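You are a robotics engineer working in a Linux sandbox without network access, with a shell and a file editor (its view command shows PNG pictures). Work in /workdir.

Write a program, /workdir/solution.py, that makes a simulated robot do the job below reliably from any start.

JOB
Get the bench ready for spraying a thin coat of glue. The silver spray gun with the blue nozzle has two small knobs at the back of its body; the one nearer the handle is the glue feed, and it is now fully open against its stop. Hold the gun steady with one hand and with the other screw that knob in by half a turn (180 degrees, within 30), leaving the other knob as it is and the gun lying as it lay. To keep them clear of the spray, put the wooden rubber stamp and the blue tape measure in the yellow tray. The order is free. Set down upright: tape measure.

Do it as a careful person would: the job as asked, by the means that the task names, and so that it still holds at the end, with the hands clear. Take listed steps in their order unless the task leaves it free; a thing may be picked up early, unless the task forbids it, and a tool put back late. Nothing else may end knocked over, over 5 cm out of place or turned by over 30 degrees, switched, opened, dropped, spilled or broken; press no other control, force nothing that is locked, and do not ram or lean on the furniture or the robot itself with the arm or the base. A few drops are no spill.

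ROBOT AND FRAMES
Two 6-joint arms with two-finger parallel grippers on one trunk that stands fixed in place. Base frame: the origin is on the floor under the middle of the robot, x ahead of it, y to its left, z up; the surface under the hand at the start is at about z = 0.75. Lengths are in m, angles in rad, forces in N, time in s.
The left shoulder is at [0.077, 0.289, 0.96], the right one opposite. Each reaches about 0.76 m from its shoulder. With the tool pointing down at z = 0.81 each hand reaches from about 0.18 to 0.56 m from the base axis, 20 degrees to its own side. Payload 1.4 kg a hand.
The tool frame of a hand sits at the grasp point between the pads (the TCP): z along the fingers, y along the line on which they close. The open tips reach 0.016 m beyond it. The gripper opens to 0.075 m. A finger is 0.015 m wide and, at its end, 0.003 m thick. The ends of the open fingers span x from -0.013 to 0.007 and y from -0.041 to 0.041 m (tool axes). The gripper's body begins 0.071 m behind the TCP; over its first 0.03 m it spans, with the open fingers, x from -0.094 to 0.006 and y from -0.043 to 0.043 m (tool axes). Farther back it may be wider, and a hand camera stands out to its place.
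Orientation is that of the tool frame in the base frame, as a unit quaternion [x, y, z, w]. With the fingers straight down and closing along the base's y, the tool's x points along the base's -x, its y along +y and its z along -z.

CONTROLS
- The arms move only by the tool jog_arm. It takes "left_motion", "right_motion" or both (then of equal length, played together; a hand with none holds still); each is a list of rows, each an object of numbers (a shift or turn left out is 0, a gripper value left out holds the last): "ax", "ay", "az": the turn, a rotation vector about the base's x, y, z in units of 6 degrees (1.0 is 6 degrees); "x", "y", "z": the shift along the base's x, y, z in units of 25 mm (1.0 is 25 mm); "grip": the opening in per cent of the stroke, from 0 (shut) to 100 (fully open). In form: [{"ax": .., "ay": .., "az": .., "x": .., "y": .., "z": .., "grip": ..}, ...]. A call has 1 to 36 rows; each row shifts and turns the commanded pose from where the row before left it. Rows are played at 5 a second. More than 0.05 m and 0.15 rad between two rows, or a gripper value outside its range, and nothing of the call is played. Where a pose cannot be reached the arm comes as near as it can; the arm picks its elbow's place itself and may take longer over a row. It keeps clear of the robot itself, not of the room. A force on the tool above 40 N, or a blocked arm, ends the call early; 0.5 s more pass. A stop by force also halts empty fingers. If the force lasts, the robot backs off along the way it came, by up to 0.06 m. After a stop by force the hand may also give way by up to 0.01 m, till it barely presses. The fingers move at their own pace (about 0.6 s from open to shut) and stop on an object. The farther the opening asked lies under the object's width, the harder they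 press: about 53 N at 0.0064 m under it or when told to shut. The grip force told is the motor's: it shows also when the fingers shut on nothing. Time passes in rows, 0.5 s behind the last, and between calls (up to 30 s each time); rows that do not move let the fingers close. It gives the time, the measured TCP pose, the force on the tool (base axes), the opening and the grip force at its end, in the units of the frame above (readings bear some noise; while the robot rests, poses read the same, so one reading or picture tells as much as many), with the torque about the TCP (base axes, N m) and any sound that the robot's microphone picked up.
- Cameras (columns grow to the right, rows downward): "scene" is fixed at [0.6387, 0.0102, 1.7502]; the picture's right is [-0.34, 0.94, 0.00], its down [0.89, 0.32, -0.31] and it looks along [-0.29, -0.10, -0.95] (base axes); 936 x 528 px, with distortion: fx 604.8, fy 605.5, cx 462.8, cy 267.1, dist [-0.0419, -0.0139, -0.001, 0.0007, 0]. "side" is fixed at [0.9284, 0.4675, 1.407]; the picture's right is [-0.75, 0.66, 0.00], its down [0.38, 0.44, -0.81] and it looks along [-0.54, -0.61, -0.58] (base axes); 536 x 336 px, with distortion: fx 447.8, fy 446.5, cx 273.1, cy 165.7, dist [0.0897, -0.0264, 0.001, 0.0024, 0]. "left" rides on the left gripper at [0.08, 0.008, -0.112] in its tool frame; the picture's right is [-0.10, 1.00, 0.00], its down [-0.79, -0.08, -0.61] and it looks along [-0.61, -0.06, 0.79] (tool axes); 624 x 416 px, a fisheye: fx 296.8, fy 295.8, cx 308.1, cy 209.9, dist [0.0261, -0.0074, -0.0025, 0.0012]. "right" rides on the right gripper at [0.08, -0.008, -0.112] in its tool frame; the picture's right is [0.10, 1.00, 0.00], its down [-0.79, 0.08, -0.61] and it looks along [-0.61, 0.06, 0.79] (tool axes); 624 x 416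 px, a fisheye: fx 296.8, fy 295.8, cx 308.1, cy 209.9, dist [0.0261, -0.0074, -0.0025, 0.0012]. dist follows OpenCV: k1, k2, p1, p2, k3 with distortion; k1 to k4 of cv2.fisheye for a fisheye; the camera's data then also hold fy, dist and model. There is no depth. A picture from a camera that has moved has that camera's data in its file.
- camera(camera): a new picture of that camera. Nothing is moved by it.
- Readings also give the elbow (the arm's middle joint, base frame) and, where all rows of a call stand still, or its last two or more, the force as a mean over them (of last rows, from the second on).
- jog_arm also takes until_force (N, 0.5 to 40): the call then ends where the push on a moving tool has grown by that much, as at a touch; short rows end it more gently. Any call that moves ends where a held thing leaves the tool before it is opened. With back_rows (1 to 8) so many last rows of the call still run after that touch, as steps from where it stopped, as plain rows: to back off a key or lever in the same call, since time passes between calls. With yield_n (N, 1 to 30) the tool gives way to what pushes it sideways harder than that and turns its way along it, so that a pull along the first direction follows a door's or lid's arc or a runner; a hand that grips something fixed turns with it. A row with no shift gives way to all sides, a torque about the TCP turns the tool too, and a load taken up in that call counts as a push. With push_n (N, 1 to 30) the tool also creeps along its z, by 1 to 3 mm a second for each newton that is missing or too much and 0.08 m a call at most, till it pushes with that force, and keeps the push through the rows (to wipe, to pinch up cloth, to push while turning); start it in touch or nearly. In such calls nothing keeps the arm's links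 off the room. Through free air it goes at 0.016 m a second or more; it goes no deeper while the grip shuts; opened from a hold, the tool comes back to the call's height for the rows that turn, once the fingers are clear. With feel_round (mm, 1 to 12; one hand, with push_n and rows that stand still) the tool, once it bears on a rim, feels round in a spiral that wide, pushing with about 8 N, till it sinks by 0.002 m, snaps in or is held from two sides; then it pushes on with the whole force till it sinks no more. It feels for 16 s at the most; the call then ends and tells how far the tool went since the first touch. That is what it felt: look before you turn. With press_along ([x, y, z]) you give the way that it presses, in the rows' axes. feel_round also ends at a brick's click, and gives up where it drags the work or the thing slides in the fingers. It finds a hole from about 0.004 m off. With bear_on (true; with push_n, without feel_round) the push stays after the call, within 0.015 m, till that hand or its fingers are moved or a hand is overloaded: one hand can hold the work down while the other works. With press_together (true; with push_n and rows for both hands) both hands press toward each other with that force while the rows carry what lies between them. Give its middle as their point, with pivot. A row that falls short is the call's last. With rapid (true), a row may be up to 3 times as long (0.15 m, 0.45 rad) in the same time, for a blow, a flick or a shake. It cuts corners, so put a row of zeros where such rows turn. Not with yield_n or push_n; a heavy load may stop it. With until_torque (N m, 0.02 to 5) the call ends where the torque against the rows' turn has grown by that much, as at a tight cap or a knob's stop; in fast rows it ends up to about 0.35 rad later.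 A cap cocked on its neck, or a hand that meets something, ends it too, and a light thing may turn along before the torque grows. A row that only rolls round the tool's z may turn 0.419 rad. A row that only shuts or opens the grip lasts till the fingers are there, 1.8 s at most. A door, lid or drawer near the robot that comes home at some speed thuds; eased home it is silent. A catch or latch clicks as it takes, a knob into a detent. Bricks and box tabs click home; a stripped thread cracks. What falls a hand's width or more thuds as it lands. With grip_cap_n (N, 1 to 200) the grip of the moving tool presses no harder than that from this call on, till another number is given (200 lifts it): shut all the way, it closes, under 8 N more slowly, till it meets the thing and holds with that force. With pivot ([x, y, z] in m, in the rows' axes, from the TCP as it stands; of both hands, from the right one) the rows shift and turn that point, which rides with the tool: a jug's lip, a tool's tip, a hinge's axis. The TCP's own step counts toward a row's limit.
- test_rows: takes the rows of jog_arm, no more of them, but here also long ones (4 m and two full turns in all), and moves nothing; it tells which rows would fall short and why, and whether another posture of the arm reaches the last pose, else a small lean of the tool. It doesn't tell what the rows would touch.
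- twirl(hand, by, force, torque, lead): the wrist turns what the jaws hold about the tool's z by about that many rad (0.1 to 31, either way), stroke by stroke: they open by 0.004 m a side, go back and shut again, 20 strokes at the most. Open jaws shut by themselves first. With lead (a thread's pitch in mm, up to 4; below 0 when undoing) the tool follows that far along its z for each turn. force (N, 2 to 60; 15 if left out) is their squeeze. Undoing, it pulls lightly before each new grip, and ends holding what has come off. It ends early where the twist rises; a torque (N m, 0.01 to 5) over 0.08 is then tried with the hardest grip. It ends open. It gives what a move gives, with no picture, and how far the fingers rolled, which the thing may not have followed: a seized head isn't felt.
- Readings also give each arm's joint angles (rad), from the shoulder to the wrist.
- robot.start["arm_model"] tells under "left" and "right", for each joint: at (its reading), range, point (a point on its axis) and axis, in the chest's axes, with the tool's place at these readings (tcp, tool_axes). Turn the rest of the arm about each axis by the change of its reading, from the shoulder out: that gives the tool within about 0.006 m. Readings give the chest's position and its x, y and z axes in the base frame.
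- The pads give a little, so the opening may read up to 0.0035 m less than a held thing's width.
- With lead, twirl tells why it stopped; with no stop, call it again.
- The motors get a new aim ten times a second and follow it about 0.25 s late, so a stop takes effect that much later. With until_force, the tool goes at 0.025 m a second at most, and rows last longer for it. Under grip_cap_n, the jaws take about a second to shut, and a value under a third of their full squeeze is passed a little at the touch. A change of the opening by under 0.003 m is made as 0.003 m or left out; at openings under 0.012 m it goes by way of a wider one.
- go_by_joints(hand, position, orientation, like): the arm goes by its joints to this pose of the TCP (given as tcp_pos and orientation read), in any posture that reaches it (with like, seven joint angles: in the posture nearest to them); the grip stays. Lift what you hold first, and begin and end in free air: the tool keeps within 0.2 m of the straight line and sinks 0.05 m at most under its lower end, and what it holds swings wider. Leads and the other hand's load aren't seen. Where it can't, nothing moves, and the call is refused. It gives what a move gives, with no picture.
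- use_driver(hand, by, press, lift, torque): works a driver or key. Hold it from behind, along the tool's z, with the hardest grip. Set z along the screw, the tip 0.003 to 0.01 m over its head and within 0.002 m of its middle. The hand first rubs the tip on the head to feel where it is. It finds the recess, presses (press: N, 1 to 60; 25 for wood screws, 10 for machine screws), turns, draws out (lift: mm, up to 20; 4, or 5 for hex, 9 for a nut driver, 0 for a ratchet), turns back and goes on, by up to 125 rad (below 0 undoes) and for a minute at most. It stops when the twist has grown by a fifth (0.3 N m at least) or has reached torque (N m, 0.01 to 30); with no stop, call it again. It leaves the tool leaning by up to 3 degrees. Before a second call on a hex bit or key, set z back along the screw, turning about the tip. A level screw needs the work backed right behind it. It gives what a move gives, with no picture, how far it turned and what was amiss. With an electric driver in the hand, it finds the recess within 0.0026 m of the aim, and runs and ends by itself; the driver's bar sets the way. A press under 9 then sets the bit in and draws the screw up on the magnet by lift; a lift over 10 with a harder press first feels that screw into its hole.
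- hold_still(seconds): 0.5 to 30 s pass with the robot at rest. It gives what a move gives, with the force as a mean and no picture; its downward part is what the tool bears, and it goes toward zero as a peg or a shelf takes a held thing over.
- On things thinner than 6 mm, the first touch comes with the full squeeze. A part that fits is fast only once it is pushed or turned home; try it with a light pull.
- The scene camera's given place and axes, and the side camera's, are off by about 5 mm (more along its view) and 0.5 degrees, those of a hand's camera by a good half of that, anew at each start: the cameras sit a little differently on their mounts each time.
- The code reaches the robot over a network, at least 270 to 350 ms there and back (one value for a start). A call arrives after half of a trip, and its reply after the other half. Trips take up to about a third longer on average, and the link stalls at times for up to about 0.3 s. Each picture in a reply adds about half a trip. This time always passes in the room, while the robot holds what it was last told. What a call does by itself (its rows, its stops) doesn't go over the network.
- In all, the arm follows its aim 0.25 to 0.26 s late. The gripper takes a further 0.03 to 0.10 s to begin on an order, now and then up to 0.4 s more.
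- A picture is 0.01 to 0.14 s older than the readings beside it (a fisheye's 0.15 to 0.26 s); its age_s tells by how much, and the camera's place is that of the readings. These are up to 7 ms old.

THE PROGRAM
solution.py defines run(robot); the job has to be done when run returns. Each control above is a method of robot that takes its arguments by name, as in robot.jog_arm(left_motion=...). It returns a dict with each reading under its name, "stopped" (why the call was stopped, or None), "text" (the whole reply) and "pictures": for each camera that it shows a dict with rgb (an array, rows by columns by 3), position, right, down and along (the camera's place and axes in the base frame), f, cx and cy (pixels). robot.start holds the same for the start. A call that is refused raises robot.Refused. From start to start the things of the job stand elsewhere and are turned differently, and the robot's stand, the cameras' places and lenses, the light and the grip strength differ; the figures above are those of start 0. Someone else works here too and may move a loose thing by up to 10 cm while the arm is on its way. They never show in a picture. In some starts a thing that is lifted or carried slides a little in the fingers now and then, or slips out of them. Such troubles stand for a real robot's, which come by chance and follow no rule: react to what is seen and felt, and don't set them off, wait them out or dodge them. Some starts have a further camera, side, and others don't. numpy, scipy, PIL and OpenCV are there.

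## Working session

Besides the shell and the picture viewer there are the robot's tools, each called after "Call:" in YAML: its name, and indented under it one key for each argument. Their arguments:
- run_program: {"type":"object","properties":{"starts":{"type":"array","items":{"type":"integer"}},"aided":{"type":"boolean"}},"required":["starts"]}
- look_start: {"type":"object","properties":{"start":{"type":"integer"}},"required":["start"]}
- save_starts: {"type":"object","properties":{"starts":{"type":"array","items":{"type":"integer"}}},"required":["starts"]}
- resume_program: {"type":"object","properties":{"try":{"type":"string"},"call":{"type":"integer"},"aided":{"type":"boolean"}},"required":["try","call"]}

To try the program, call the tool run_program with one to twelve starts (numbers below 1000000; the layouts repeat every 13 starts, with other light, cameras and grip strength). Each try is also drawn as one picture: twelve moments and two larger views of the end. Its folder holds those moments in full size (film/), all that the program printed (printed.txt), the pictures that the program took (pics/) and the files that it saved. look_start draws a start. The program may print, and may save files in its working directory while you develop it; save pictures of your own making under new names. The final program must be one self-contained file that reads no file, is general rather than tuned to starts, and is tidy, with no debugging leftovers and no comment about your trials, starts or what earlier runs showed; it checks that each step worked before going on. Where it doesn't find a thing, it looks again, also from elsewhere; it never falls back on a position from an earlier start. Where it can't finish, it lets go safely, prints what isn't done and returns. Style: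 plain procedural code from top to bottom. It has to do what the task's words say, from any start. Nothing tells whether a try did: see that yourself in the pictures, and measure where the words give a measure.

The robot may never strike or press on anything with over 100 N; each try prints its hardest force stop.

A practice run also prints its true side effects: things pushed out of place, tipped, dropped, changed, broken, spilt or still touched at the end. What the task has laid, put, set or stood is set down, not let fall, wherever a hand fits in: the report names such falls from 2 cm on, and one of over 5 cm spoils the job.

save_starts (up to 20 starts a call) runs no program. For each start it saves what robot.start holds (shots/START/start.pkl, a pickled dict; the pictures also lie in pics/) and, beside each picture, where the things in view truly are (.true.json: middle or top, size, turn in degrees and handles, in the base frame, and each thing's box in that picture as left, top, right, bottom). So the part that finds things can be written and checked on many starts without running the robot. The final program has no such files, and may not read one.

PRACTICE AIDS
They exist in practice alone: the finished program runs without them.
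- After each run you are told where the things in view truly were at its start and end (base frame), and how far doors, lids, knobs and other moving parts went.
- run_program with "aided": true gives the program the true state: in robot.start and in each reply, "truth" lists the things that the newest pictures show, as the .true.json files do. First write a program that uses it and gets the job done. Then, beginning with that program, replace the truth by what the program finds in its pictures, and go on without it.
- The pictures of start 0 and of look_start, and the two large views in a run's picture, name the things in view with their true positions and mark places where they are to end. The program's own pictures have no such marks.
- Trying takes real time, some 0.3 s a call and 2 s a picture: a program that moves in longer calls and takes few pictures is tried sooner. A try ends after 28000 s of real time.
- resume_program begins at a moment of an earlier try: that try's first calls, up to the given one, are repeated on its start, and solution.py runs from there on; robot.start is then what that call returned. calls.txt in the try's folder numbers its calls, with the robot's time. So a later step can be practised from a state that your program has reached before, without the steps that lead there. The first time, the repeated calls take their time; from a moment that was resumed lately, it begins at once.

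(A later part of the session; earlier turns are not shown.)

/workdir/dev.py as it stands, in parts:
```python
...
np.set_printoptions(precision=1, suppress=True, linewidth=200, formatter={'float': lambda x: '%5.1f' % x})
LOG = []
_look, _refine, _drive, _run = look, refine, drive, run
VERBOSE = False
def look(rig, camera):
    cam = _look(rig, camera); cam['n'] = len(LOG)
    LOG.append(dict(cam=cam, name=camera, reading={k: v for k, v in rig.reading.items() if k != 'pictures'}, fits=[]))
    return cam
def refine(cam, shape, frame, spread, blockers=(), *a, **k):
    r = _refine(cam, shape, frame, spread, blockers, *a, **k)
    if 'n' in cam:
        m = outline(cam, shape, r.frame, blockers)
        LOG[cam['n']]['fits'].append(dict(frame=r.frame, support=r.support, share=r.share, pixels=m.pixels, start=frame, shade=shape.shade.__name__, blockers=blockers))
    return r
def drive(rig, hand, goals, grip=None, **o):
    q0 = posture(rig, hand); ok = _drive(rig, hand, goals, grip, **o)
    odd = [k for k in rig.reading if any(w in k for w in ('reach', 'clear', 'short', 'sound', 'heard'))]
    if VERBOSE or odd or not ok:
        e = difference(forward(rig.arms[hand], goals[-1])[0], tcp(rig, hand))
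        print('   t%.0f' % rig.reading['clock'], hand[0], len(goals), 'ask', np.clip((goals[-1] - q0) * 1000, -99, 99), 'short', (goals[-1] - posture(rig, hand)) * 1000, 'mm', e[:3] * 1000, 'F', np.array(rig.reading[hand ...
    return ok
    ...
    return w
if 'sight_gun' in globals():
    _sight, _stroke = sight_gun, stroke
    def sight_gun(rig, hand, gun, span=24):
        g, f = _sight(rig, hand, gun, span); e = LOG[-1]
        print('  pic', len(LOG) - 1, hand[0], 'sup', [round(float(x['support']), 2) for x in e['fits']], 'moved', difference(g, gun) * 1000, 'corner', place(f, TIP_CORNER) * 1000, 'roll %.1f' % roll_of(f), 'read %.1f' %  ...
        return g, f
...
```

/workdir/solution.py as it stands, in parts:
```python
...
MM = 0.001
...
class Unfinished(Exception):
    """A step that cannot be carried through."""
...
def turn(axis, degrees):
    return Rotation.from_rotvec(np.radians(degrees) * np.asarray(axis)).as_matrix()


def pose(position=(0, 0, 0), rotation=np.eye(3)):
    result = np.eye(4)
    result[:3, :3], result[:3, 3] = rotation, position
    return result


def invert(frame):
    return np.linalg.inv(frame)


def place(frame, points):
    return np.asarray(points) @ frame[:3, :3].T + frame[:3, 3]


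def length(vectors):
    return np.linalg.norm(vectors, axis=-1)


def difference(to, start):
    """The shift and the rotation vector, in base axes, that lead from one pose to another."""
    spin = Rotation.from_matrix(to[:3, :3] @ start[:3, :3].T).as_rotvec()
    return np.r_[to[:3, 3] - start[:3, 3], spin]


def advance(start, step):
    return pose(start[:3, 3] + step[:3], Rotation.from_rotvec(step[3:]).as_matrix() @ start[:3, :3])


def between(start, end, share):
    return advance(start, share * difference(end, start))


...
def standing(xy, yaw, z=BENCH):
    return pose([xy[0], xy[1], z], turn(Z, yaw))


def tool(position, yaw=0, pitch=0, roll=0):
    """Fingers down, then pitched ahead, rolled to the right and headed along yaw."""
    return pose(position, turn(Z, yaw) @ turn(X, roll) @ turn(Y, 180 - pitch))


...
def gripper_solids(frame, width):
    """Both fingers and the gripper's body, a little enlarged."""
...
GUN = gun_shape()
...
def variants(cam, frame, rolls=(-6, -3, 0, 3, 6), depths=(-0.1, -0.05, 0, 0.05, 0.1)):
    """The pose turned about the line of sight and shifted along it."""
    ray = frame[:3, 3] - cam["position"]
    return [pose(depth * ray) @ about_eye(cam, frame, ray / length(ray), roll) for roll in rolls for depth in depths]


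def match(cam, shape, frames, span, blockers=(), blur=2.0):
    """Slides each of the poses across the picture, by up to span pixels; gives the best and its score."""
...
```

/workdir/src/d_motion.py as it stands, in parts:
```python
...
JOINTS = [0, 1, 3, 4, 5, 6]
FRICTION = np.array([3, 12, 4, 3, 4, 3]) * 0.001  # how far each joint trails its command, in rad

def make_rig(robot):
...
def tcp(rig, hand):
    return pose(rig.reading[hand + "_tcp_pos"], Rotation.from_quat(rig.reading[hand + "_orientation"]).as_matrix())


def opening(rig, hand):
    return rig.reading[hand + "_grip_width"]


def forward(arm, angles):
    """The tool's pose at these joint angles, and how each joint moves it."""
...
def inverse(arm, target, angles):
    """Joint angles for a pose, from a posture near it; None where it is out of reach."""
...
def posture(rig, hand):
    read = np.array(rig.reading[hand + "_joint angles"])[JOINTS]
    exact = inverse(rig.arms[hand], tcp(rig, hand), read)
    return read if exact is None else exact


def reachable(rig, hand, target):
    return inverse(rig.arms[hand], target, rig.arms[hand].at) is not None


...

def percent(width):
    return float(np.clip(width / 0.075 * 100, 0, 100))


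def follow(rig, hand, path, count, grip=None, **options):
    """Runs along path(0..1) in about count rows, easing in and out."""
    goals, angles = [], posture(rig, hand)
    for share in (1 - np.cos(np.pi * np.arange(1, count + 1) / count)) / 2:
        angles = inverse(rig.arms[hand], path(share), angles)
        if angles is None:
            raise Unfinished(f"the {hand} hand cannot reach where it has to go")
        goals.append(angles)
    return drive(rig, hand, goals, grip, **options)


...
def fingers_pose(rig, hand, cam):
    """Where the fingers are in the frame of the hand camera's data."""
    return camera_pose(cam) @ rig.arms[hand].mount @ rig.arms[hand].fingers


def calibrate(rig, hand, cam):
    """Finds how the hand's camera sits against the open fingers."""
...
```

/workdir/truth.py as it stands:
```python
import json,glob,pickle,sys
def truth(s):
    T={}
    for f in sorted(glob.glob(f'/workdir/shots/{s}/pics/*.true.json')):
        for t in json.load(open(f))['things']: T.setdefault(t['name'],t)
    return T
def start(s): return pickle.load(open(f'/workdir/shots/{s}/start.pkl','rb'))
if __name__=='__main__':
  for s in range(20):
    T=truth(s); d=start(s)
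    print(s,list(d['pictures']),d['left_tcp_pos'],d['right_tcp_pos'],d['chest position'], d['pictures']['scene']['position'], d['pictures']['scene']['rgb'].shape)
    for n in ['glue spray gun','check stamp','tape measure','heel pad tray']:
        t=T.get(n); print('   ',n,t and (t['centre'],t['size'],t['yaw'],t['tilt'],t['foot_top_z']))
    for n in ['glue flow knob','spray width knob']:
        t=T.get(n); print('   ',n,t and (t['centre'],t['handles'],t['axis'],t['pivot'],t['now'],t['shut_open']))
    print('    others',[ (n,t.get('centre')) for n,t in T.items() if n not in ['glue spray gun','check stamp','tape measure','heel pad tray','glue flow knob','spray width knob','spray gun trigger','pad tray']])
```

View /workdir/v/a.png

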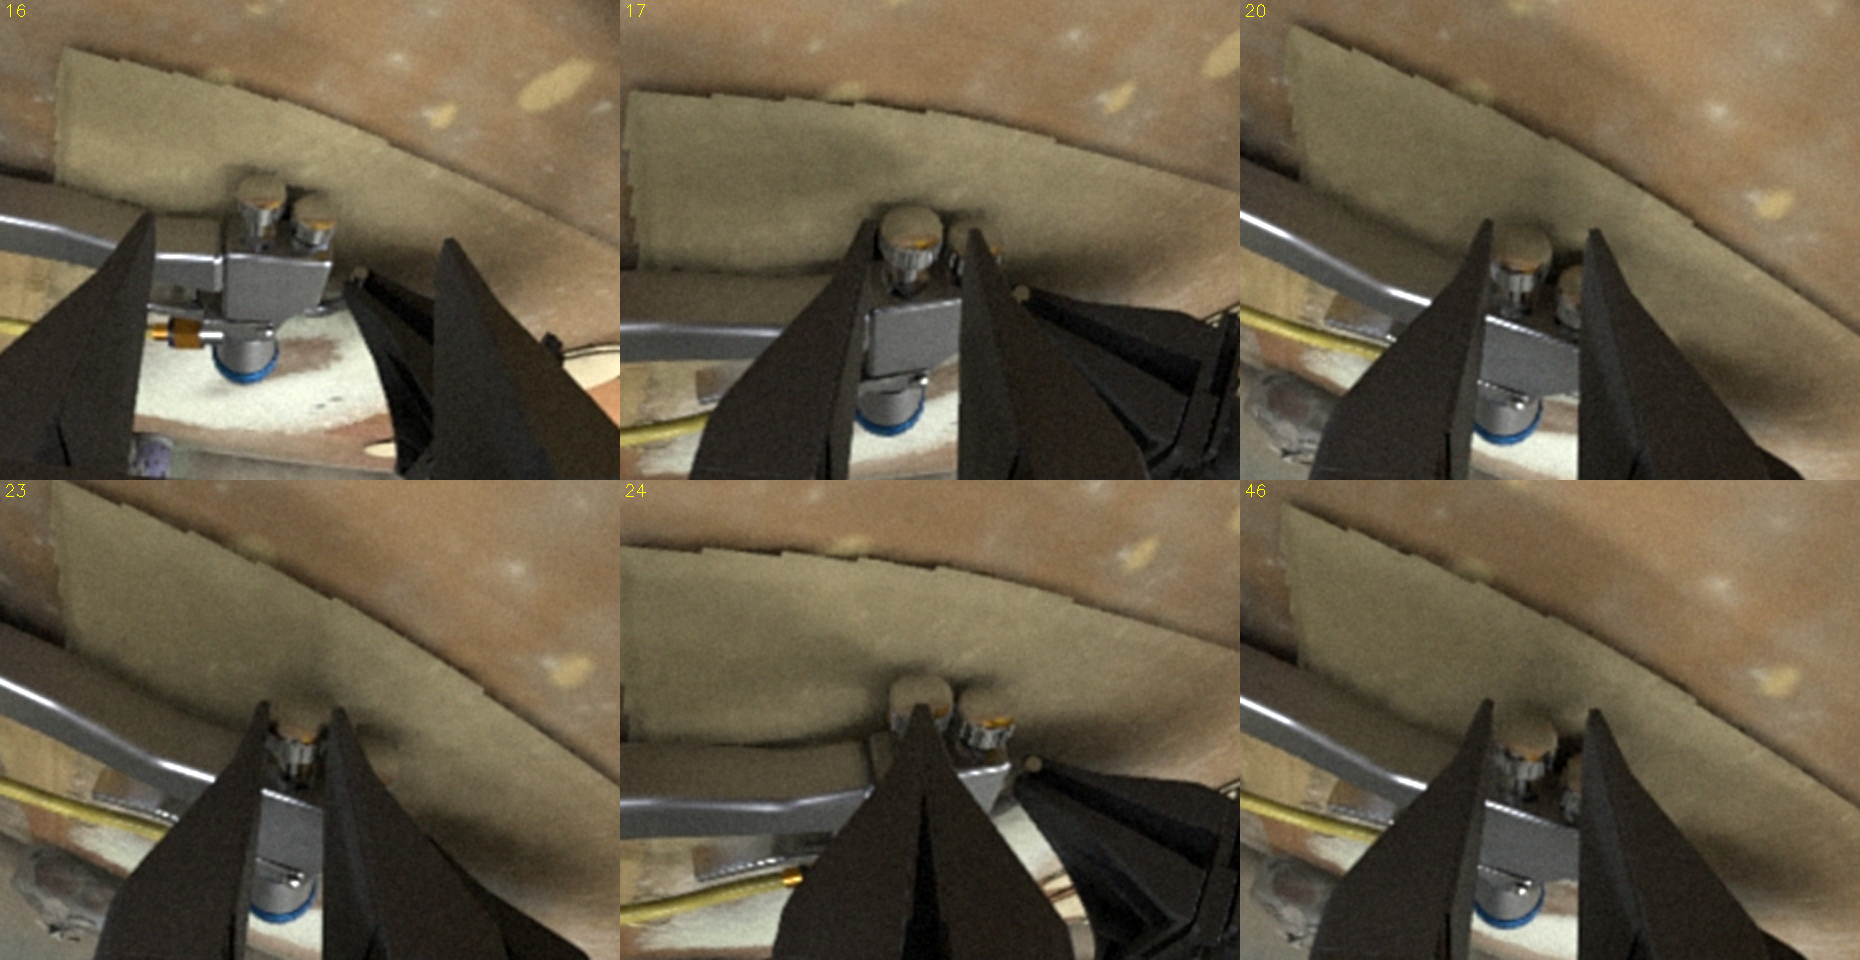

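```bash
cd /workdir && python3 - <<'EOF'
import re
s=open('src/d_motion.py').read()
s=s.replace("FRICTION = np.array([3, 12, 4, 3, 4, 3]) * 0.001","FRICTION = np.array([4.5, 16, 4.5, 3.5, 5.5, 4.5]) * 0.001")
a=s.index("def drive("); b=s.index("def percent(")
s=s[:a]+'''def send(rig, hand, rows, **options):
    """Plays the rows; a stop takes the commanded pose back to the measured one."""
    for first in range(0, len(rows), 36):
        rig.reading = rig.robot.jog_arm(**{hand + "_motion": rows[first:first + 36]}, **options)
        if rig.reading["stopped"]:
            rig.arms[hand].command = tcp(rig, hand)
            return False
    return True


def drive(rig, hand, goals, grip=None, push=0.0, **options):
    """Leads the joints through the goals, one a row, ahead of them by their friction and by push."""
    arm = rig.arms[hand]
    last, aims = posture(rig, hand), []
    for goal in goals:
        aims.append(goal + push + FRICTION * np.sign(goal - last) * (abs(goal - last) > 2e-4))
        last = goal
    rows = []
    for aim in aims + [aims[-1], aims[-1], last]:
        command = forward(arm, aim + arm.sag)[0]
        step = difference(command, arm.command)
        parts = int(max(length(step[:3]) / 0.048, length(step[3:]) / 0.145)) + 1
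        row = np.r_[step[:3] / 0.025, np.degrees(step[3:]) / 6] / parts
        rows += [dict(zip(("x", "y", "z", "ax", "ay", "az"), row.tolist())) for _ in range(parts)]
        arm.command = command
    if grip is not None:
        rows[0]["grip"] = percent(grip)
    return send(rig, hand, rows, **options)


'''+s[b:]
a=s.index("def follow("); b=s.index("def look(")
s=s[:a]+'''def follow(rig, hand, path, count, grip=None, free=False, **options):
    """Runs along path(0..1) in about count rows, easing in and out. Moves in free air show the joints' sag."""
    arm = rig.arms[hand]
    goals, angles = [], posture(rig, hand)
    for share in (1 - np.cos(np.pi * np.arange(1, count + 1) / count)) / 2:
        angles = inverse(arm, path(share), angles)
        if angles is None:
            raise Unfinished(f"the {hand} hand cannot reach where it has to go")
        goals.append(angles)
    arrived = drive(rig, hand, goals, grip, **options)
    if arrived and free:
        arm.sag = np.clip(arm.sag + 0.3 * (angles - posture(rig, hand)), -0.02, 0.02)
    return arrived


def move(rig, hand, target, grip=None, speed=0.1, **options):
    """A straight move; speed is in m/s."""
    start = tcp(rig, hand)
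    step = difference(target, start)
    seconds = max(length(step[:3]), 0.3 * length(step[3:])) / speed
    return follow(rig, hand, lambda share: between(start, target, share), int(5 * seconds) + 2, grip, **options)


def settle(rig, hand, target, tolerance=MM, tries=3):
    """Nudges the joints until the reading agrees with the target."""
    weights = np.array([1, 1, 1, 0.04, 0.04, 0.04])
    reluctance = np.diag(np.square([0.02, 0.08, 0.04, 0.02, 0.02, 0.01]))
    push = np.zeros(6)
    for _ in range(tries):
        error = difference(target, tcp(rig, hand)) * weights
        if length(error[:3]) < tolerance and length(error[3:]) < 2 * tolerance:
            return
        angles = posture(rig, hand)
        rates = forward(rig.arms[hand], angles)[1] * weights[:, None]
        step = np.linalg.solve(rates.T @ rates + reluctance, rates.T @ error)
        step[abs(step) * length(rates.T) < tolerance / 3] = 0
        if not drive(rig, hand, [angles + step / 2, angles + step], push=push * (push * step > 0)):
            return
        push = np.clip(push + 0.6 * (angles + step - posture(rig, hand)), -0.005, 0.005)


def set_grip(rig, hand, width, force=200):
    send(rig, hand, [{"grip": percent(width)}, {}, {}], grip_cap_n=force)
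    return opening(rig, hand)


'''+s[b:]
open('src/d_motion.py','w').write(s)
EOF
cat > src/g_knob.py <<'EOF'


# ---------------------------------------------------------------------- the glue knob
# The knob lies too near the bench to be taken end on. The left hand holds the gun by its hook and
# tips its back a few millimetres off the bench. The right hand takes the knob from above with the
# corners of its fingertips, behind the other knob, and rolls about the knob's axis in short strokes.
# Grasps are poses in the gun's frame.

HALF_TURN = 180
SWING = 18
KNOB_WIDTH = (14 * MM, 19 * MM)
KNOB_OPENING = 25 * MM
HOOK_WIDTH = (4 * MM, 11 * MM)
HOOK_OPENING = 20 * MM
TIP_CORNER = np.array([-5.9, 0, 16]) * MM


def knob_grasp(roll, back=0, up=0):
    corner = np.array([-17 - back, 0, -2 + up]) * MM
    return pose(rotation=turn(X, roll)) @ tool(corner, pitch=30) @ pose(-TIP_CORNER)


def hook_grasp(back=0):
    return tool(np.array([45, 47, 1]) * MM, pitch=4, roll=-50) @ pose(np.array([3, 0, -10.5 - back]) * MM)


def tipped(gun, degrees=5.5):
    """The gun turned about the line on which its nozzle and its handle rest."""
    rest = pose(np.array([130, 0, -19]) * MM)
    return gun @ rest @ pose(rotation=turn((X + Y) / np.sqrt(2), degrees)) @ invert(rest)


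def roll_of(fingers):
    return np.degrees(np.arctan2(fingers[2, 1], fingers[1, 1]))


def miss(fingers, grasp):
    """How far the fingertips are off a grasp, in mm: along the gun, across the jaws and upward."""
    return (place(fingers, TIP_CORNER) - place(grasp, TIP_CORNER)) @ turn(X, roll_of(grasp)) / MM


def sight_gun(rig, hand, gun, span=24):
    """The gun as this hand's camera places it, and the pose of the fingers on the gun."""
    for _ in range(2):
        cam = look(rig, hand)
        fingers = fingers_pose(rig, hand, cam)
        blockers = gripper_solids(fingers, opening(rig, hand))
        if hand == "right":
            blockers += gripper_solids(gun @ hook_grasp(), opening(rig, "left"))
        if span > 30:
            start, _ = match(cam, GUN, variants(cam, gun), span, blockers)
            fits = [refine(cam, GUN, start, [12 * MM] * 3 + [0.06] * 3, blockers)]
        else:
            start, _ = match(cam, GUN, [gun], span, blockers)
            fits = [refine(cam, GUN, frame, [5 * MM] * 3 + [0.015] * 3, blockers, prior=gun) for frame in (gun, start)]
        found = max(fits, key=lambda fit: fit.support)
        if found.support > 0.38:
            return found.frame, invert(found.frame) @ fingers
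        span = 70
    raise Unfinished(f"the {hand} hand's camera has lost the gun")


def on_gun(rig, hand, gun, grasp):
    """The tool pose that puts the fingers at this grasp."""
    return gun @ grasp @ invert(rig.arms[hand].fingers)


def steer(rig, hand, gun, grasp, tolerance, grip=None, speed=0.06, tries=4):
    """Brings the fingers to a pose on the gun by sight; gives the gun and whether they got there."""
    move(rig, hand, on_gun(rig, hand, gun, grasp), grip, speed)
    for attempt in range(tries):
        if attempt:
            settle(rig, hand, on_gun(rig, hand, gun, grasp), min(tolerance) * MM / 2, tries=2)
        gun, fingers = sight_gun(rig, hand, gun)
        if np.all(abs(miss(fingers, grasp)) < tolerance):
            return gun, True
    return gun, False


def hold_gun(rig, gun):
    """Pinches the gun's hook with the left hand; gives the gun as that hand sees it."""
    move(rig, "left", on_gun(rig, "left", gun, hook_grasp(70)), free=True)
    gun, _ = sight_gun(rig, "left", gun, span=50)
    gun, _ = steer(rig, "left", gun, hook_grasp(30), (5, 5, 5), grip=HOOK_OPENING)
    for _ in range(4):
        gun, _ = steer(rig, "left", gun, hook_grasp(13), (3, 2.5, 3))
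        gun, there = steer(rig, "left", gun, hook_grasp(), (4.5, 3, 2), speed=0.03, tries=3)
        if there and HOOK_WIDTH[0] < set_grip(rig, "left", 0, 35) < HOOK_WIDTH[1]:
            return sight_gun(rig, "left", gun)[0]
        set_grip(rig, "left", HOOK_OPENING)
    raise Unfinished("the gun's hook could not be gripped")


def stroke(rig, gun, bend, degrees):
    """One grip and turn of the knob. Gives the gun and the angle by which the knob has turned.

    bend is how far the arm's readings stray from the truth over a full swing.
    """
    first = -degrees / 2
    gun, _ = steer(rig, "right", gun, knob_grasp(first, 9), (3, 2.5, 3))
    gun, there = steer(rig, "right", gun, knob_grasp(first), (2, 3, 2.2), speed=0.02, tries=4)
    turned = 0.0
    if there and KNOB_WIDTH[0] < set_grip(rig, "right", 0, 20) < KNOB_WIDTH[1]:
        start, before = sight_gun(rig, "right", gun)
        end = advance(start, bend * degrees / (2 * SWING))
        follow(rig, "right", lambda share: on_gun(
            rig, "right", between(start, end, share), pose(rotation=turn(X, share * degrees)) @ before), 12)
        gun, after = sight_gun(rig, "right", end)
        turned = roll_of(after) - roll_of(before)
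        if opening(rig, "right") < KNOB_WIDTH[0]:
            turned /= 2
    set_grip(rig, "right", KNOB_OPENING)
    move(rig, "right", on_gun(rig, "right", gun, knob_grasp(first + turned, 10)), speed=0.03)
    return advance(gun, -bend * turned / (2 * SWING)), turned


def turn_knob(rig, gun):
    move(rig, "right", on_gun(rig, "right", gun, knob_grasp(0, 25, 45)), free=True)
    gun, _ = sight_gun(rig, "right", gun, span=50)
    ahead, _ = steer(rig, "right", gun, knob_grasp(SWING, 14, 8), (4, 4, 4), grip=KNOB_OPENING)
    gun, _ = steer(rig, "right", ahead, knob_grasp(-SWING, 14, 8), (4, 4, 4))
    bend = difference(ahead, gun)
    for _ in range(14):
        left = HALF_TURN - rig.turned
        if left < 7:
            return gun
        gun, turned = stroke(rig, gun, bend, min(2 * SWING, left))
        rig.turned += turned
    raise Unfinished("the knob could not be turned all the way")
EOF
cat > x3.py <<'EOF'


def run(robot):
    rig = make_rig(robot); rig.turned = 0
    G = pose([0.537, -0.107, 0.765], turn(Z, 21) @ turn(Y, -4))
    move(rig, 'right', tool([0.36, -0.22, 0.93], 10, 15), free=True)
    move(rig, 'left', tool([0.45, 0.08, 0.93], 21, 15, -35), free=True)
    print(calibrate(rig, 'left', look(rig, 'left')), rig.arms['left'].fingers[:3, 3] * 1000)
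    print(calibrate(rig, 'right', look(rig, 'right')), rig.arms['right'].fingers[:3, 3] * 1000)
    gl = hold_gun(rig, G)
    lying = tcp(rig, 'left')
    up = tipped(gl) @ invert(gl) @ lying
    move(rig, 'left', up, speed=0.02); settle(rig, 'left', up, 1.5 * MM)
    print('LIFT', difference(tcp(rig, 'left'), lying) * 1000)
    sight_gun(rig, 'left', tipped(gl))
    gr = turn_knob(rig, tipped(G))
    move(rig, 'right', gr @ knob_grasp(0, 25, 60))
    sight_gun(rig, 'left', tipped(gl))
    move(rig, 'left', lying, speed=0.02); settle(rig, 'left', lying, 1.5 * MM)
    sight_gun(rig, 'left', gl)
    set_grip(rig, 'left', HOOK_OPENING)
    sight_gun(rig, 'left', gl)
    move(rig, 'left', gl @ hook_grasp(70))
    print('TURNED', rig.turned)
EOF
python3 - <<'EOF'
s=open('/workdir/dev.py').read()
s=s.replace("""    cam = _look(rig, camera); cam['n'] = len(LOG)
""","""    reply = rig.robot.camera(camera=camera); cam = reply['pictures'][camera]; cam['n'] = len(LOG)
    for t in reply.get('truth') or []: TRUE[t['name']] = t
""").replace("LOG = []\n","LOG = []; TRUE = {}\n").replace("fits=[]))","fits=[], truth=dict(TRUE)))")
s=s.replace("""'read %.1f' % roll_of(standing((0, 0), -21, 0) @ tcp(rig, hand)), 'w %.1f' % (opening(rig, hand) * 1000), 'F', np.array(rig.reading[hand + '_contact_force']))""",
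"""'w %.1f' % (opening(rig, hand) * 1000), knobs())""")
s=s.replace("""'moved', difference(g, gun) * 1000,""","""'moved', difference(g, gun)[:3] * 1000,""")
s=s.replace("if 'sight_gun' in globals():","""def knobs():
    if 'glue flow knob' not in TRUE: return ''
    k = TRUE['glue flow knob']; return 'TRUE %.1f %s piv %s' % (360 - k['now'], TRUE.get('spray width knob', {}).get('now'), np.array(k['pivot']) * 1000)
if 'sight_gun' in globals():""")
open('/workdir/dev.py','w').write(s)
EOF
cat src/[a-z]_*.py x3.py dev.py > solution.py
cat > ik1.py <<'EOF'
import solution as S, numpy as np, types
from truth import start
for st in (4,):
    rig=S.make_rig(types.SimpleNamespace(start=start(st)))
    for off in [(0,0),(0,.05),(.05,.05),(.07,.07),(.08,0),(-.05,-.05),(0.05,-0.05)]:
        G=S.tipped(S.pose([0.537+off[0],-0.107+off[1],0.765],S.turn(S.Z,21)@S.turn(S.Y,-4)))
        print(off,[int(S.reachable(rig,'right',G@S.knob_grasp(r,b,u))) for r in (-20,0,20) for b,u in ((0,0),(25,45))],[int(S.reachable(rig,'left',G@S.hook_grasp(b))) for b in (0,70)])
EOF
python3 ik1.py
```

```text
(0, 0) [1, 1, 1, 1, 1, 1] [1, 1]
(0, 0.05) [1, 1, 1, 1, 1, 1] [1, 1]
(0.05, 0.05) [1, 1, 1, 1, 1, 1] [1, 1]
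(0.07, 0.07) [1, 1, 1, 1, 1, 1] [1, 1]
(0.08, 0) [1, 1, 1, 1, 1, 1] [0, 1]
(-0.05, -0.05) [1, 1, 1, 1, 1, 1] [1, 1]
(0.05, -0.05) [1, 1, 1, 1, 1, 1] [0, 1]
```

Call:
run_program:
  starts: [1,3,7]
  aided: true

```text
start 1: the program crashed; ended at 549 s after 355 calls; force stops 0; side effects: glue knob is still touched; glue gun is still touched; picture: runs/011_start1/film.png
truly, at the start (base frame, m): glue spray gun middle [0.618, -0.128, 0.771], turned 21.0 degrees; glue flow knob middle [0.527, -0.111, 0.765], turned to 360.0 degrees (shut 0.0, open 360.0); check stamp middle [0.304, -0.244, 0.789], turned -137.0 degrees; pad tray top [0.33, -0.047, 0.754], turned -101.0 degrees; tape measure middle [0.405, 0.149, 0.783], turned -94.0 degrees; heel pad tray middle [0.33, -0.047, 0.77], turned -101.0 degrees; spray width knob middle [0.527, -0.088, 0.765], turned to 180.0 degrees (shut 0.0, open 180.0); spray gun trigger middle [0.624, -0.126, 0.771], turned to -0.0 degrees (shut 0.0, open 16.0); medium foam insole middle [0.696, 0.176, 0.755], turned -179.0 degrees; medium foam insole middle [0.7, 0.179, 0.758], turned -180.0 degrees; crumpled film scrap middle [0.718, -0.259, 0.755]
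truly, at the end (base frame, m): glue spray gun middle [0.619, -0.128, 0.771], turned 21.0 degrees; glue flow knob middle [0.528, -0.11, 0.767], turned to 321.1 degrees (shut 0.0, open 360.0); check stamp middle [0.304, -0.244, 0.789], turned -137.0 degrees; pad tray top [0.33, -0.047, 0.754], turned -101.0 degrees; tape measure middle [0.405, 0.149, 0.783], turned -94.0 degrees; spray width knob middle [0.528, -0.088, 0.768], turned to 178.4 degrees (shut 0.0, open 180.0); spray gun trigger middle [0.625, -0.126, 0.771], turned to -0.0 degrees (shut 0.0, open 16.0); heel pad tray middle [0.33, -0.047, 0.77], turned -101.0 degrees; medium foam insole middle [0.696, 0.176, 0.755], turned -179.0 degrees; medium foam insole middle [0.7, 0.179, 0.758], turned -180.0 degrees; crumpled film scrap middle [0.718, -0.259, 0.755]; rubber band middle [0.784, -0.178, 0.756], turned -75.0 degrees; rubber band middle [0.827, -0.181, 0.756], turned -75.0 degrees; blue crate lid middle [0.658, -0.495, 0.757], turned -90.0 degrees; medium foam insole middle [0.872, 0.268, 0.763], turned 173.0 degrees; woven sack of foam blanks middle [0.708, -0.491, 0.824], turned -89.0 degrees
truly, parts that move: glue flow knob turns from 0 (shut) to 360 (open) degrees: 360 at the start, 321.1 to 360 on the way, 321.1 at the end; spray width knob turns from 0 (shut) to 180 (open) degrees: 180 at the start, 178.4 to 180 on the way, 178.4 at the end; spray gun trigger turns from 0 (shut) to 16 (open) degrees: -0 at the start, -0 to -0 on the way, -0 at the end
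 3.0] roll -18.7 w 25.3 TRUE 38.8 178.5 piv [538.0 -107.0 768.0]
  pic 110 r sup [0.72, 0.72] moved [ -0.2  -0.4   0.2] corner [-19.8  -2.2   2.5] roll -19.0 w 25.3 TRUE 38.8 178.5 piv [537.0 -107.0 768.0]
  pic 111 r sup [0.73, 0.73] moved [  0.3  -0.7  -0.2] corner [-19.4  -1.4   2.6] roll -18.9 w 25.3 TRUE 38.8 178.5 piv [538.0 -107.0 768.0]
  pic 112 r sup [0.74, 0.74] moved [ -0.1  -0.3  -0.1] corner [-18.9  -1.3   2.4] roll -18.9 w 25.3 TRUE 38.8 178.5 piv [537.0 -107.0 768.0]
  pic 113 r sup [0.71, 0.72] moved [ -0.5  -0.1   0.4] corner [-18.5  -1.5   2.3] roll -18.7 w 25.3 TRUE 38.8 178.4 piv [537.0 -107.0 768.0]
STROKE asked 36.0 turned 0.0 sum 37.4 bend [  1.6   0.5  -2.6   7.9  40.3   6.6]
  pic 114 r sup [0.67, 0.67] moved [  1.0   0.0  -0.4] corner [-20.9  -0.6   3.1] roll -18.2 w 25.3 TRUE 38.9 178.4 piv [537.0 -107.0 768.0]
  pic 115 r sup [0.66, 0.66] moved [  1.0   0.2  -0.1] corner [-21.8  -0.3   3.5] roll -18.2 w 25.3 TRUE 38.9 178.4 piv [537.0 -107.0 768.0]
  pic 116 r sup [0.67, 0.67] moved [  0.4  -0.2  -0.1] corner [-22.0  -0.3   3.6] roll -18.1 w 25.3 TRUE 38.9 178.4 piv [537.0 -107.0 768.0]
  pic 117 r sup [0.68, 0.67] moved [  0.8  -0.2   0.1] corner [-22.5  -0.5   3.8] roll -18.0 w 25.3 TRUE 38.9 178.4 piv [537.0 -107.0 768.0]
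  pic 118 r sup [0.71, 0.71] moved [ -2.2   1.1   0.3] corner [-19.9  -2.0   2.7] roll -18.5 w 25.3 TRUE 38.9 178.4 piv [538.0 -107.0 768.0]
  pic 119 r sup [0.73, 0.73] moved [ -0.1  -0.4  -0.1] corner [-19.6  -1.5   2.7] roll -18.6 w 25.3 TRUE 38.9 178.4 piv [538.0 -107.0 768.0]
  pic 120 r sup [0.74, 0.74] moved [ -0.4   0.4   0.2] corner [-19.4  -1.6   2.5] roll -18.6 w 25.3 TRUE 38.9 178.4 piv [538.0 -107.0 768.0]
  pic 121 r sup [0.72, 0.72] moved [ -0.8   0.3   0.3] corner [-18.9  -2.0   2.3] roll -18.7 w 25.3 TRUE 38.9 178.4 piv [538.0 -107.0 768.0]
STROKE asked 36.0 turned 0.0 sum 37.4 bend [  1.6   0.5  -2.6   7.9  40.3   6.6]
Traceback (most recent call last):
  File "solution.py", line 660, in run
    try: _run(robot)
         ~~~~^^^^^^^
  File "solution.py", line 624, in run
    gr = turn_knob(rig, tipped(G))
  File "solution.py", line 608, in turn_knob
    raise Unfinished("the knob could not be turned all the way")
<run_path>.Unfinished: the knob could not be turned all the way

start 3: the program crashed; ended at 538 s after 358 calls; force stops 0; side effects: glue gun is still touched; picture: runs/011_start3/film.png
truly, at the start (base frame, m): glue spray gun middle [0.618, -0.128, 0.771], turned 21.0 degrees; glue flow knob middle [0.527, -0.111, 0.765], turned to 360.0 degrees (shut 0.0, open 360.0); check stamp middle [0.27, -0.102, 0.789], turned -1.0 degrees; pad tray top [0.314, 0.139, 0.754], turned -95.0 degrees; tape measure middle [0.457, 0.086, 0.783], turned -99.0 degrees; heel pad tray middle [0.314, 0.139, 0.77], turned -95.0 degrees; blue air hose middle [0.591, -0.649, 0.797]; blue crate lid middle [0.658, -0.495, 0.757], turned -90.0 degrees; spray width knob middle [0.527, -0.088, 0.765], turned to 180.0 degrees (shut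 0.0, open 180.0); woven sack of foam blanks middle [0.708, -0.491, 0.824], turned -89.0 degrees; yellow glue hose middle [0.769, -0.456, 0.901]
truly, at the end (base frame, m): glue spray gun middle [0.62, -0.128, 0.771], turned 20.0 degrees; glue flow knob middle [0.529, -0.11, 0.765], turned to 360.0 degrees (shut 0.0, open 360.0); check stamp middle [0.27, -0.102, 0.789], turned -1.0 degrees; pad tray top [0.314, 0.139, 0.754], turned -95.0 degrees; tape measure middle [0.457, 0.086, 0.783], turned -99.0 degrees; spray width knob middle [0.529, -0.087, 0.765], turned to 176.8 degrees (shut 0.0, open 180.0); spray gun trigger middle [0.626, -0.126, 0.771], turned to -0.0 degrees (shut 0.0, open 16.0); medium foam insole middle [0.696, 0.176, 0.755], turned -179.0 degrees; medium foam insole middle [0.7, 0.179, 0.758], turned -180.0 degrees; crumpled film scrap middle [0.718, -0.259, 0.755]; rubber band middle [0.784, -0.178, 0.756], turned -75.0 degrees; heel pad tray middle [0.314, 0.139, 0.77], turned -95.0 degrees; rubber band middle [0.827, -0.181, 0.756], turned -75.0 degrees; blue crate lid middle [0.658, -0.495, 0.757], turned -90.0 degrees; medium foam insole middle [0.872, 0.268, 0.763], turned 173.0 degrees; woven sack of foam blanks middle [0.708, -0.491, 0.824], turned -89.0 degrees
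truly, parts that move: glue flow knob turns from 0 (shut) to 360 (open) degrees: 360 at the start, 360 to 360 on the way, 360 at the end; spray width knob turns from 0 (shut) to 180 (open) degrees: 180 at the start, 176.8 to 180 on the way, 176.8 at the end; spray gun trigger turns from 0 (shut) to 16 (open) degrees: -0 at the start, -0 to -0 on the way, -0 at the end
corner [-24.1  -2.9   8.3] roll -19.3 w 24.4 TRUE 0.0 177.3 piv [538.0 -107.0 766.0]
  pic 110 r sup [0.6, 0.6] moved [  0.4  -1.1  -0.3] corner [-23.2  -3.2   8.0] roll -19.6 w 24.4 TRUE 0.0 177.1 piv [539.0 -106.0 765.0]
  pic 111 r sup [0.65, 0.64] moved [  0.3  -0.1  -0.0] corner [-23.0  -2.9   8.0] roll -19.5 w 24.4 TRUE 0.0 177.1 piv [539.0 -106.0 765.0]
  pic 112 r sup [0.67, 0.67] moved [ -0.6  -0.1   0.0] corner [-22.6  -2.6   7.8] roll -19.6 w 24.4 TRUE 0.0 177.0 piv [539.0 -106.0 765.0]
  pic 113 r sup [0.66, 0.67] moved [  0.5   0.2   0.5] corner [-22.7  -2.7   7.7] roll -19.6 w 24.4 TRUE 0.0 177.0 piv [539.0 -106.0 765.0]
STROKE asked 36.0 turned 0.0 sum 0.0 bend [  1.2  -6.8   1.6 -10.5  18.7   9.9]
  pic 114 r sup [0.6, 0.6] moved [  0.0   0.3   0.0] corner [-23.6  -3.0   8.1] roll -19.6 w 24.4 TRUE 0.0 177.0 piv [539.0 -106.0 765.0]
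  pic 115 r sup [0.6, 0.6] moved [ -0.2   0.2  -0.0] corner [-23.7  -3.0   8.2] roll -19.5 w 24.4 TRUE 0.0 177.0 piv [539.0 -106.0 766.0]
  pic 116 r sup [0.57, 0.57] moved [ -0.3   0.2  -0.2] corner [-23.4  -3.4   8.0] roll -19.4 w 24.4 TRUE 0.0 177.0 piv [539.0 -106.0 766.0]
  pic 117 r sup [0.59, 0.58] moved [ -0.1  -0.0   0.2] corner [-23.4  -3.2   8.1] roll -19.3 w 24.4 TRUE 0.0 176.9 piv [539.0 -106.0 766.0]
  pic 118 r sup [0.61, 0.62] moved [ -0.0  -0.6  -0.3] corner [-22.7  -3.1   7.9] roll -19.6 w 24.4 TRUE 0.0 176.9 piv [539.0 -106.0 765.0]
  pic 119 r sup [0.65, 0.65] moved [  0.4  -0.3  -0.0] corner [-22.7  -2.8   7.9] roll -19.6 w 24.4 TRUE 0.0 176.9 piv [539.0 -106.0 765.0]
  pic 120 r sup [0.67, 0.66] moved [  0.1  -0.0  -0.2] corner [-22.6  -2.5   7.9] roll -19.5 w 24.4 TRUE 0.0 176.8 piv [539.0 -106.0 765.0]
  pic 121 r sup [0.66, 0.66] moved [ -0.2  -0.1   0.2] corner [-22.6  -2.8   7.9] roll -19.4 w 24.4 TRUE 0.0 176.8 piv [539.0 -106.0 765.0]
STROKE asked 36.0 turned 0.0 sum 0.0 bend [  1.2  -6.8   1.6 -10.5  18.7   9.9]
Traceback (most recent call last):
  File "solution.py", line 660, in run
    try: _run(robot)
         ~~~~^^^^^^^
  File "solution.py", line 624, in run
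    gr = turn_knob(rig, tipped(G))
  File "solution.py", line 608, in turn_knob
    raise Unfinished("the knob could not be turned all the way")
<run_path>.Unfinished: the knob could not be turned all the way

start 7: the program crashed; ended at 426 s after 286 calls; force stops 0; side effects: glue knob is still touched; glue gun is still touched; picture: runs/011_start7/film.png
truly, at the start (base frame, m): glue spray gun middle [0.618, -0.128, 0.771], turned 21.0 degrees; glue flow knob middle [0.527, -0.111, 0.765], turned to 360.0 degrees (shut 0.0, open 360.0); check stamp middle [0.307, -0.232, 0.789], turned -124.0 degrees; pad tray top [0.314, -0.051, 0.754], turned -145.0 degrees; tape measure middle [0.469, 0.133, 0.783], turned 50.0 degrees; heel pad tray middle [0.314, -0.051, 0.77], turned -145.0 degrees; spray width knob middle [0.527, -0.088, 0.765], turned to 180.0 degrees (shut 0.0, open 180.0); spray gun trigger middle [0.624, -0.126, 0.771], turned to -0.0 degrees (shut 0.0, open 16.0); crumpled film scrap middle [0.718, -0.259, 0.755]; blue crate lid middle [0.658, -0.495, 0.757], turned -90.0 degrees; woven sack of foam blanks middle [0.708, -0.491, 0.824], turned -89.0 degrees
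truly, at the end (base frame, m): glue spray gun middle [0.619, -0.128, 0.771], turned 20.0 degrees; glue flow knob middle [0.529, -0.109, 0.765], turned to 319.4 degrees (shut 0.0, open 360.0); check stamp middle [0.307, -0.232, 0.789], turned -124.0 degrees; pad tray top [0.314, -0.051, 0.754], turned -145.0 degrees; tape measure middle [0.469, 0.133, 0.783], turned 50.0 degrees; spray width knob middle [0.528, -0.087, 0.766], turned to 179.9 degrees (shut 0.0, open 180.0); spray gun trigger middle [0.625, -0.126, 0.771], turned to -0.0 degrees (shut 0.0, open 16.0); heel pad tray middle [0.314, -0.051, 0.77], turned -145.0 degrees; medium foam insole middle [0.696, 0.176, 0.755], turned -179.0 degrees; medium foam insole middle [0.7, 0.179, 0.758], turned -180.0 degrees; crumpled film scrap middle [0.718, -0.259, 0.755]; rubber band middle [0.784, -0.178, 0.756], turned -75.0 degrees; rubber band middle [0.827, -0.181, 0.756], turned -75.0 degrees; blue crate lid middle [0.658, -0.495, 0.757], turned -90.0 degrees; medium foam insole middle [0.872, 0.268, 0.763], turned 173.0 degrees; woven sack of foam blanks middle [0.708, -0.491, 0.824], turned -89.0 degrees
truly, parts that move: glue flow knob turns from 0 (shut) to 360 (open) degrees: 360 at the start, 319.4 to 360 on the way, 319.4 at the end; spray width knob turns from 0 (shut) to 180 (open) degrees: 180 at the start, 179.9 to 180 on the way, 179.9 at the end; spray gun trigger turns from 0 (shut) to 16 (open) degrees: -0 at the start, -0 to -0 on the way, -0 at the end
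r [-20.1  -1.2   4.6] roll -18.1 w 25.3 TRUE 40.6 180.0 piv [538.0 -106.0 766.0]
  pic 87 r sup [0.76, 0.76] moved [ -1.5  -0.8  -0.9] corner [-18.1  -1.7   3.6] roll -18.6 w 25.3 TRUE 40.6 180.0 piv [538.0 -106.0 766.0]
  pic 88 r sup [0.74, 0.74] moved [ -0.5   0.0   0.1] corner [-17.4  -2.0   3.3] roll -18.8 w 25.3 TRUE 40.6 180.0 piv [538.0 -106.0 766.0]
  pic 89 r sup [0.75, 0.75] moved [ -0.1   0.2   0.1] corner [-17.3  -2.1   3.4] roll -18.7 w 25.3 TRUE 40.6 180.0 piv [538.0 -106.0 766.0]
  pic 90 r sup [0.75, 0.75] moved [  0.2  -0.6  -0.1] corner [-17.2  -1.6   3.4] roll -18.8 w 25.3 TRUE 40.6 180.0 piv [538.0 -106.0 766.0]
STROKE asked 36.0 turned 0.0 sum 36.6 bend [  1.2  -5.4   6.2 -15.3  26.3  15.6]
  pic 91 r sup [0.74, 0.73] moved [ -0.2   0.8   0.6] corner [-18.0  -1.8   3.9] roll -18.2 w 25.3 TRUE 40.6 180.0 piv [538.0 -106.0 766.0]
  pic 92 r sup [0.7, 0.7] moved [  1.6  -0.4  -0.3] corner [-19.4  -0.7   4.6] roll -18.6 w 25.3 TRUE 40.6 180.0 piv [538.0 -106.0 766.0]
  pic 93 r sup [0.71, 0.71] moved [  0.3  -0.4  -0.1] corner [-19.6  -0.8   4.7] roll -18.5 w 25.3 TRUE 40.6 180.0 piv [538.0 -106.0 766.0]
  pic 94 r sup [0.7, 0.7] moved [  0.6  -0.3  -0.0] corner [-20.1  -0.5   4.8] roll -18.4 w 25.3 TRUE 40.6 180.0 piv [538.0 -106.0 766.0]
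  pic 95 r sup [0.77, 0.77] moved [ -1.8   0.0  -0.7] corner [-17.8  -1.5   3.8] roll -18.6 w 25.3 TRUE 40.6 180.0 piv [538.0 -106.0 766.0]
  pic 96 r sup [0.73, 0.73] moved [  0.1   0.4   0.2] corner [-17.9  -1.6   3.8] roll -18.8 w 25.3 TRUE 40.6 179.9 piv [538.0 -106.0 766.0]
  pic 97 r sup [0.75, 0.75] moved [ -0.1   0.3   0.2] corner [-17.9  -1.5   3.8] roll -18.8 w 25.3 TRUE 40.6 179.9 piv [538.0 -106.0 766.0]
  pic 98 r sup [0.75, 0.75] moved [ -0.4  -0.4  -0.1] corner [-17.4  -1.4   3.8] roll -18.8 w 25.3 TRUE 40.6 179.9 piv [538.0 -106.0 766.0]
STROKE asked 36.0 turned 0.0 sum 36.6 bend [  1.2  -5.4   6.2 -15.3  26.3  15.6]
Traceback (most recent call last):
  File "solution.py", line 660, in run
    try: _run(robot)
         ~~~~^^^^^^^
  File "solution.py", line 624, in run
    gr = turn_knob(rig, tipped(G))
  File "solution.py", line 608, in turn_knob
    raise Unfinished("the knob could not be turned all the way")
<run_path>.Unfinished: the knob could not be turned all the way
```

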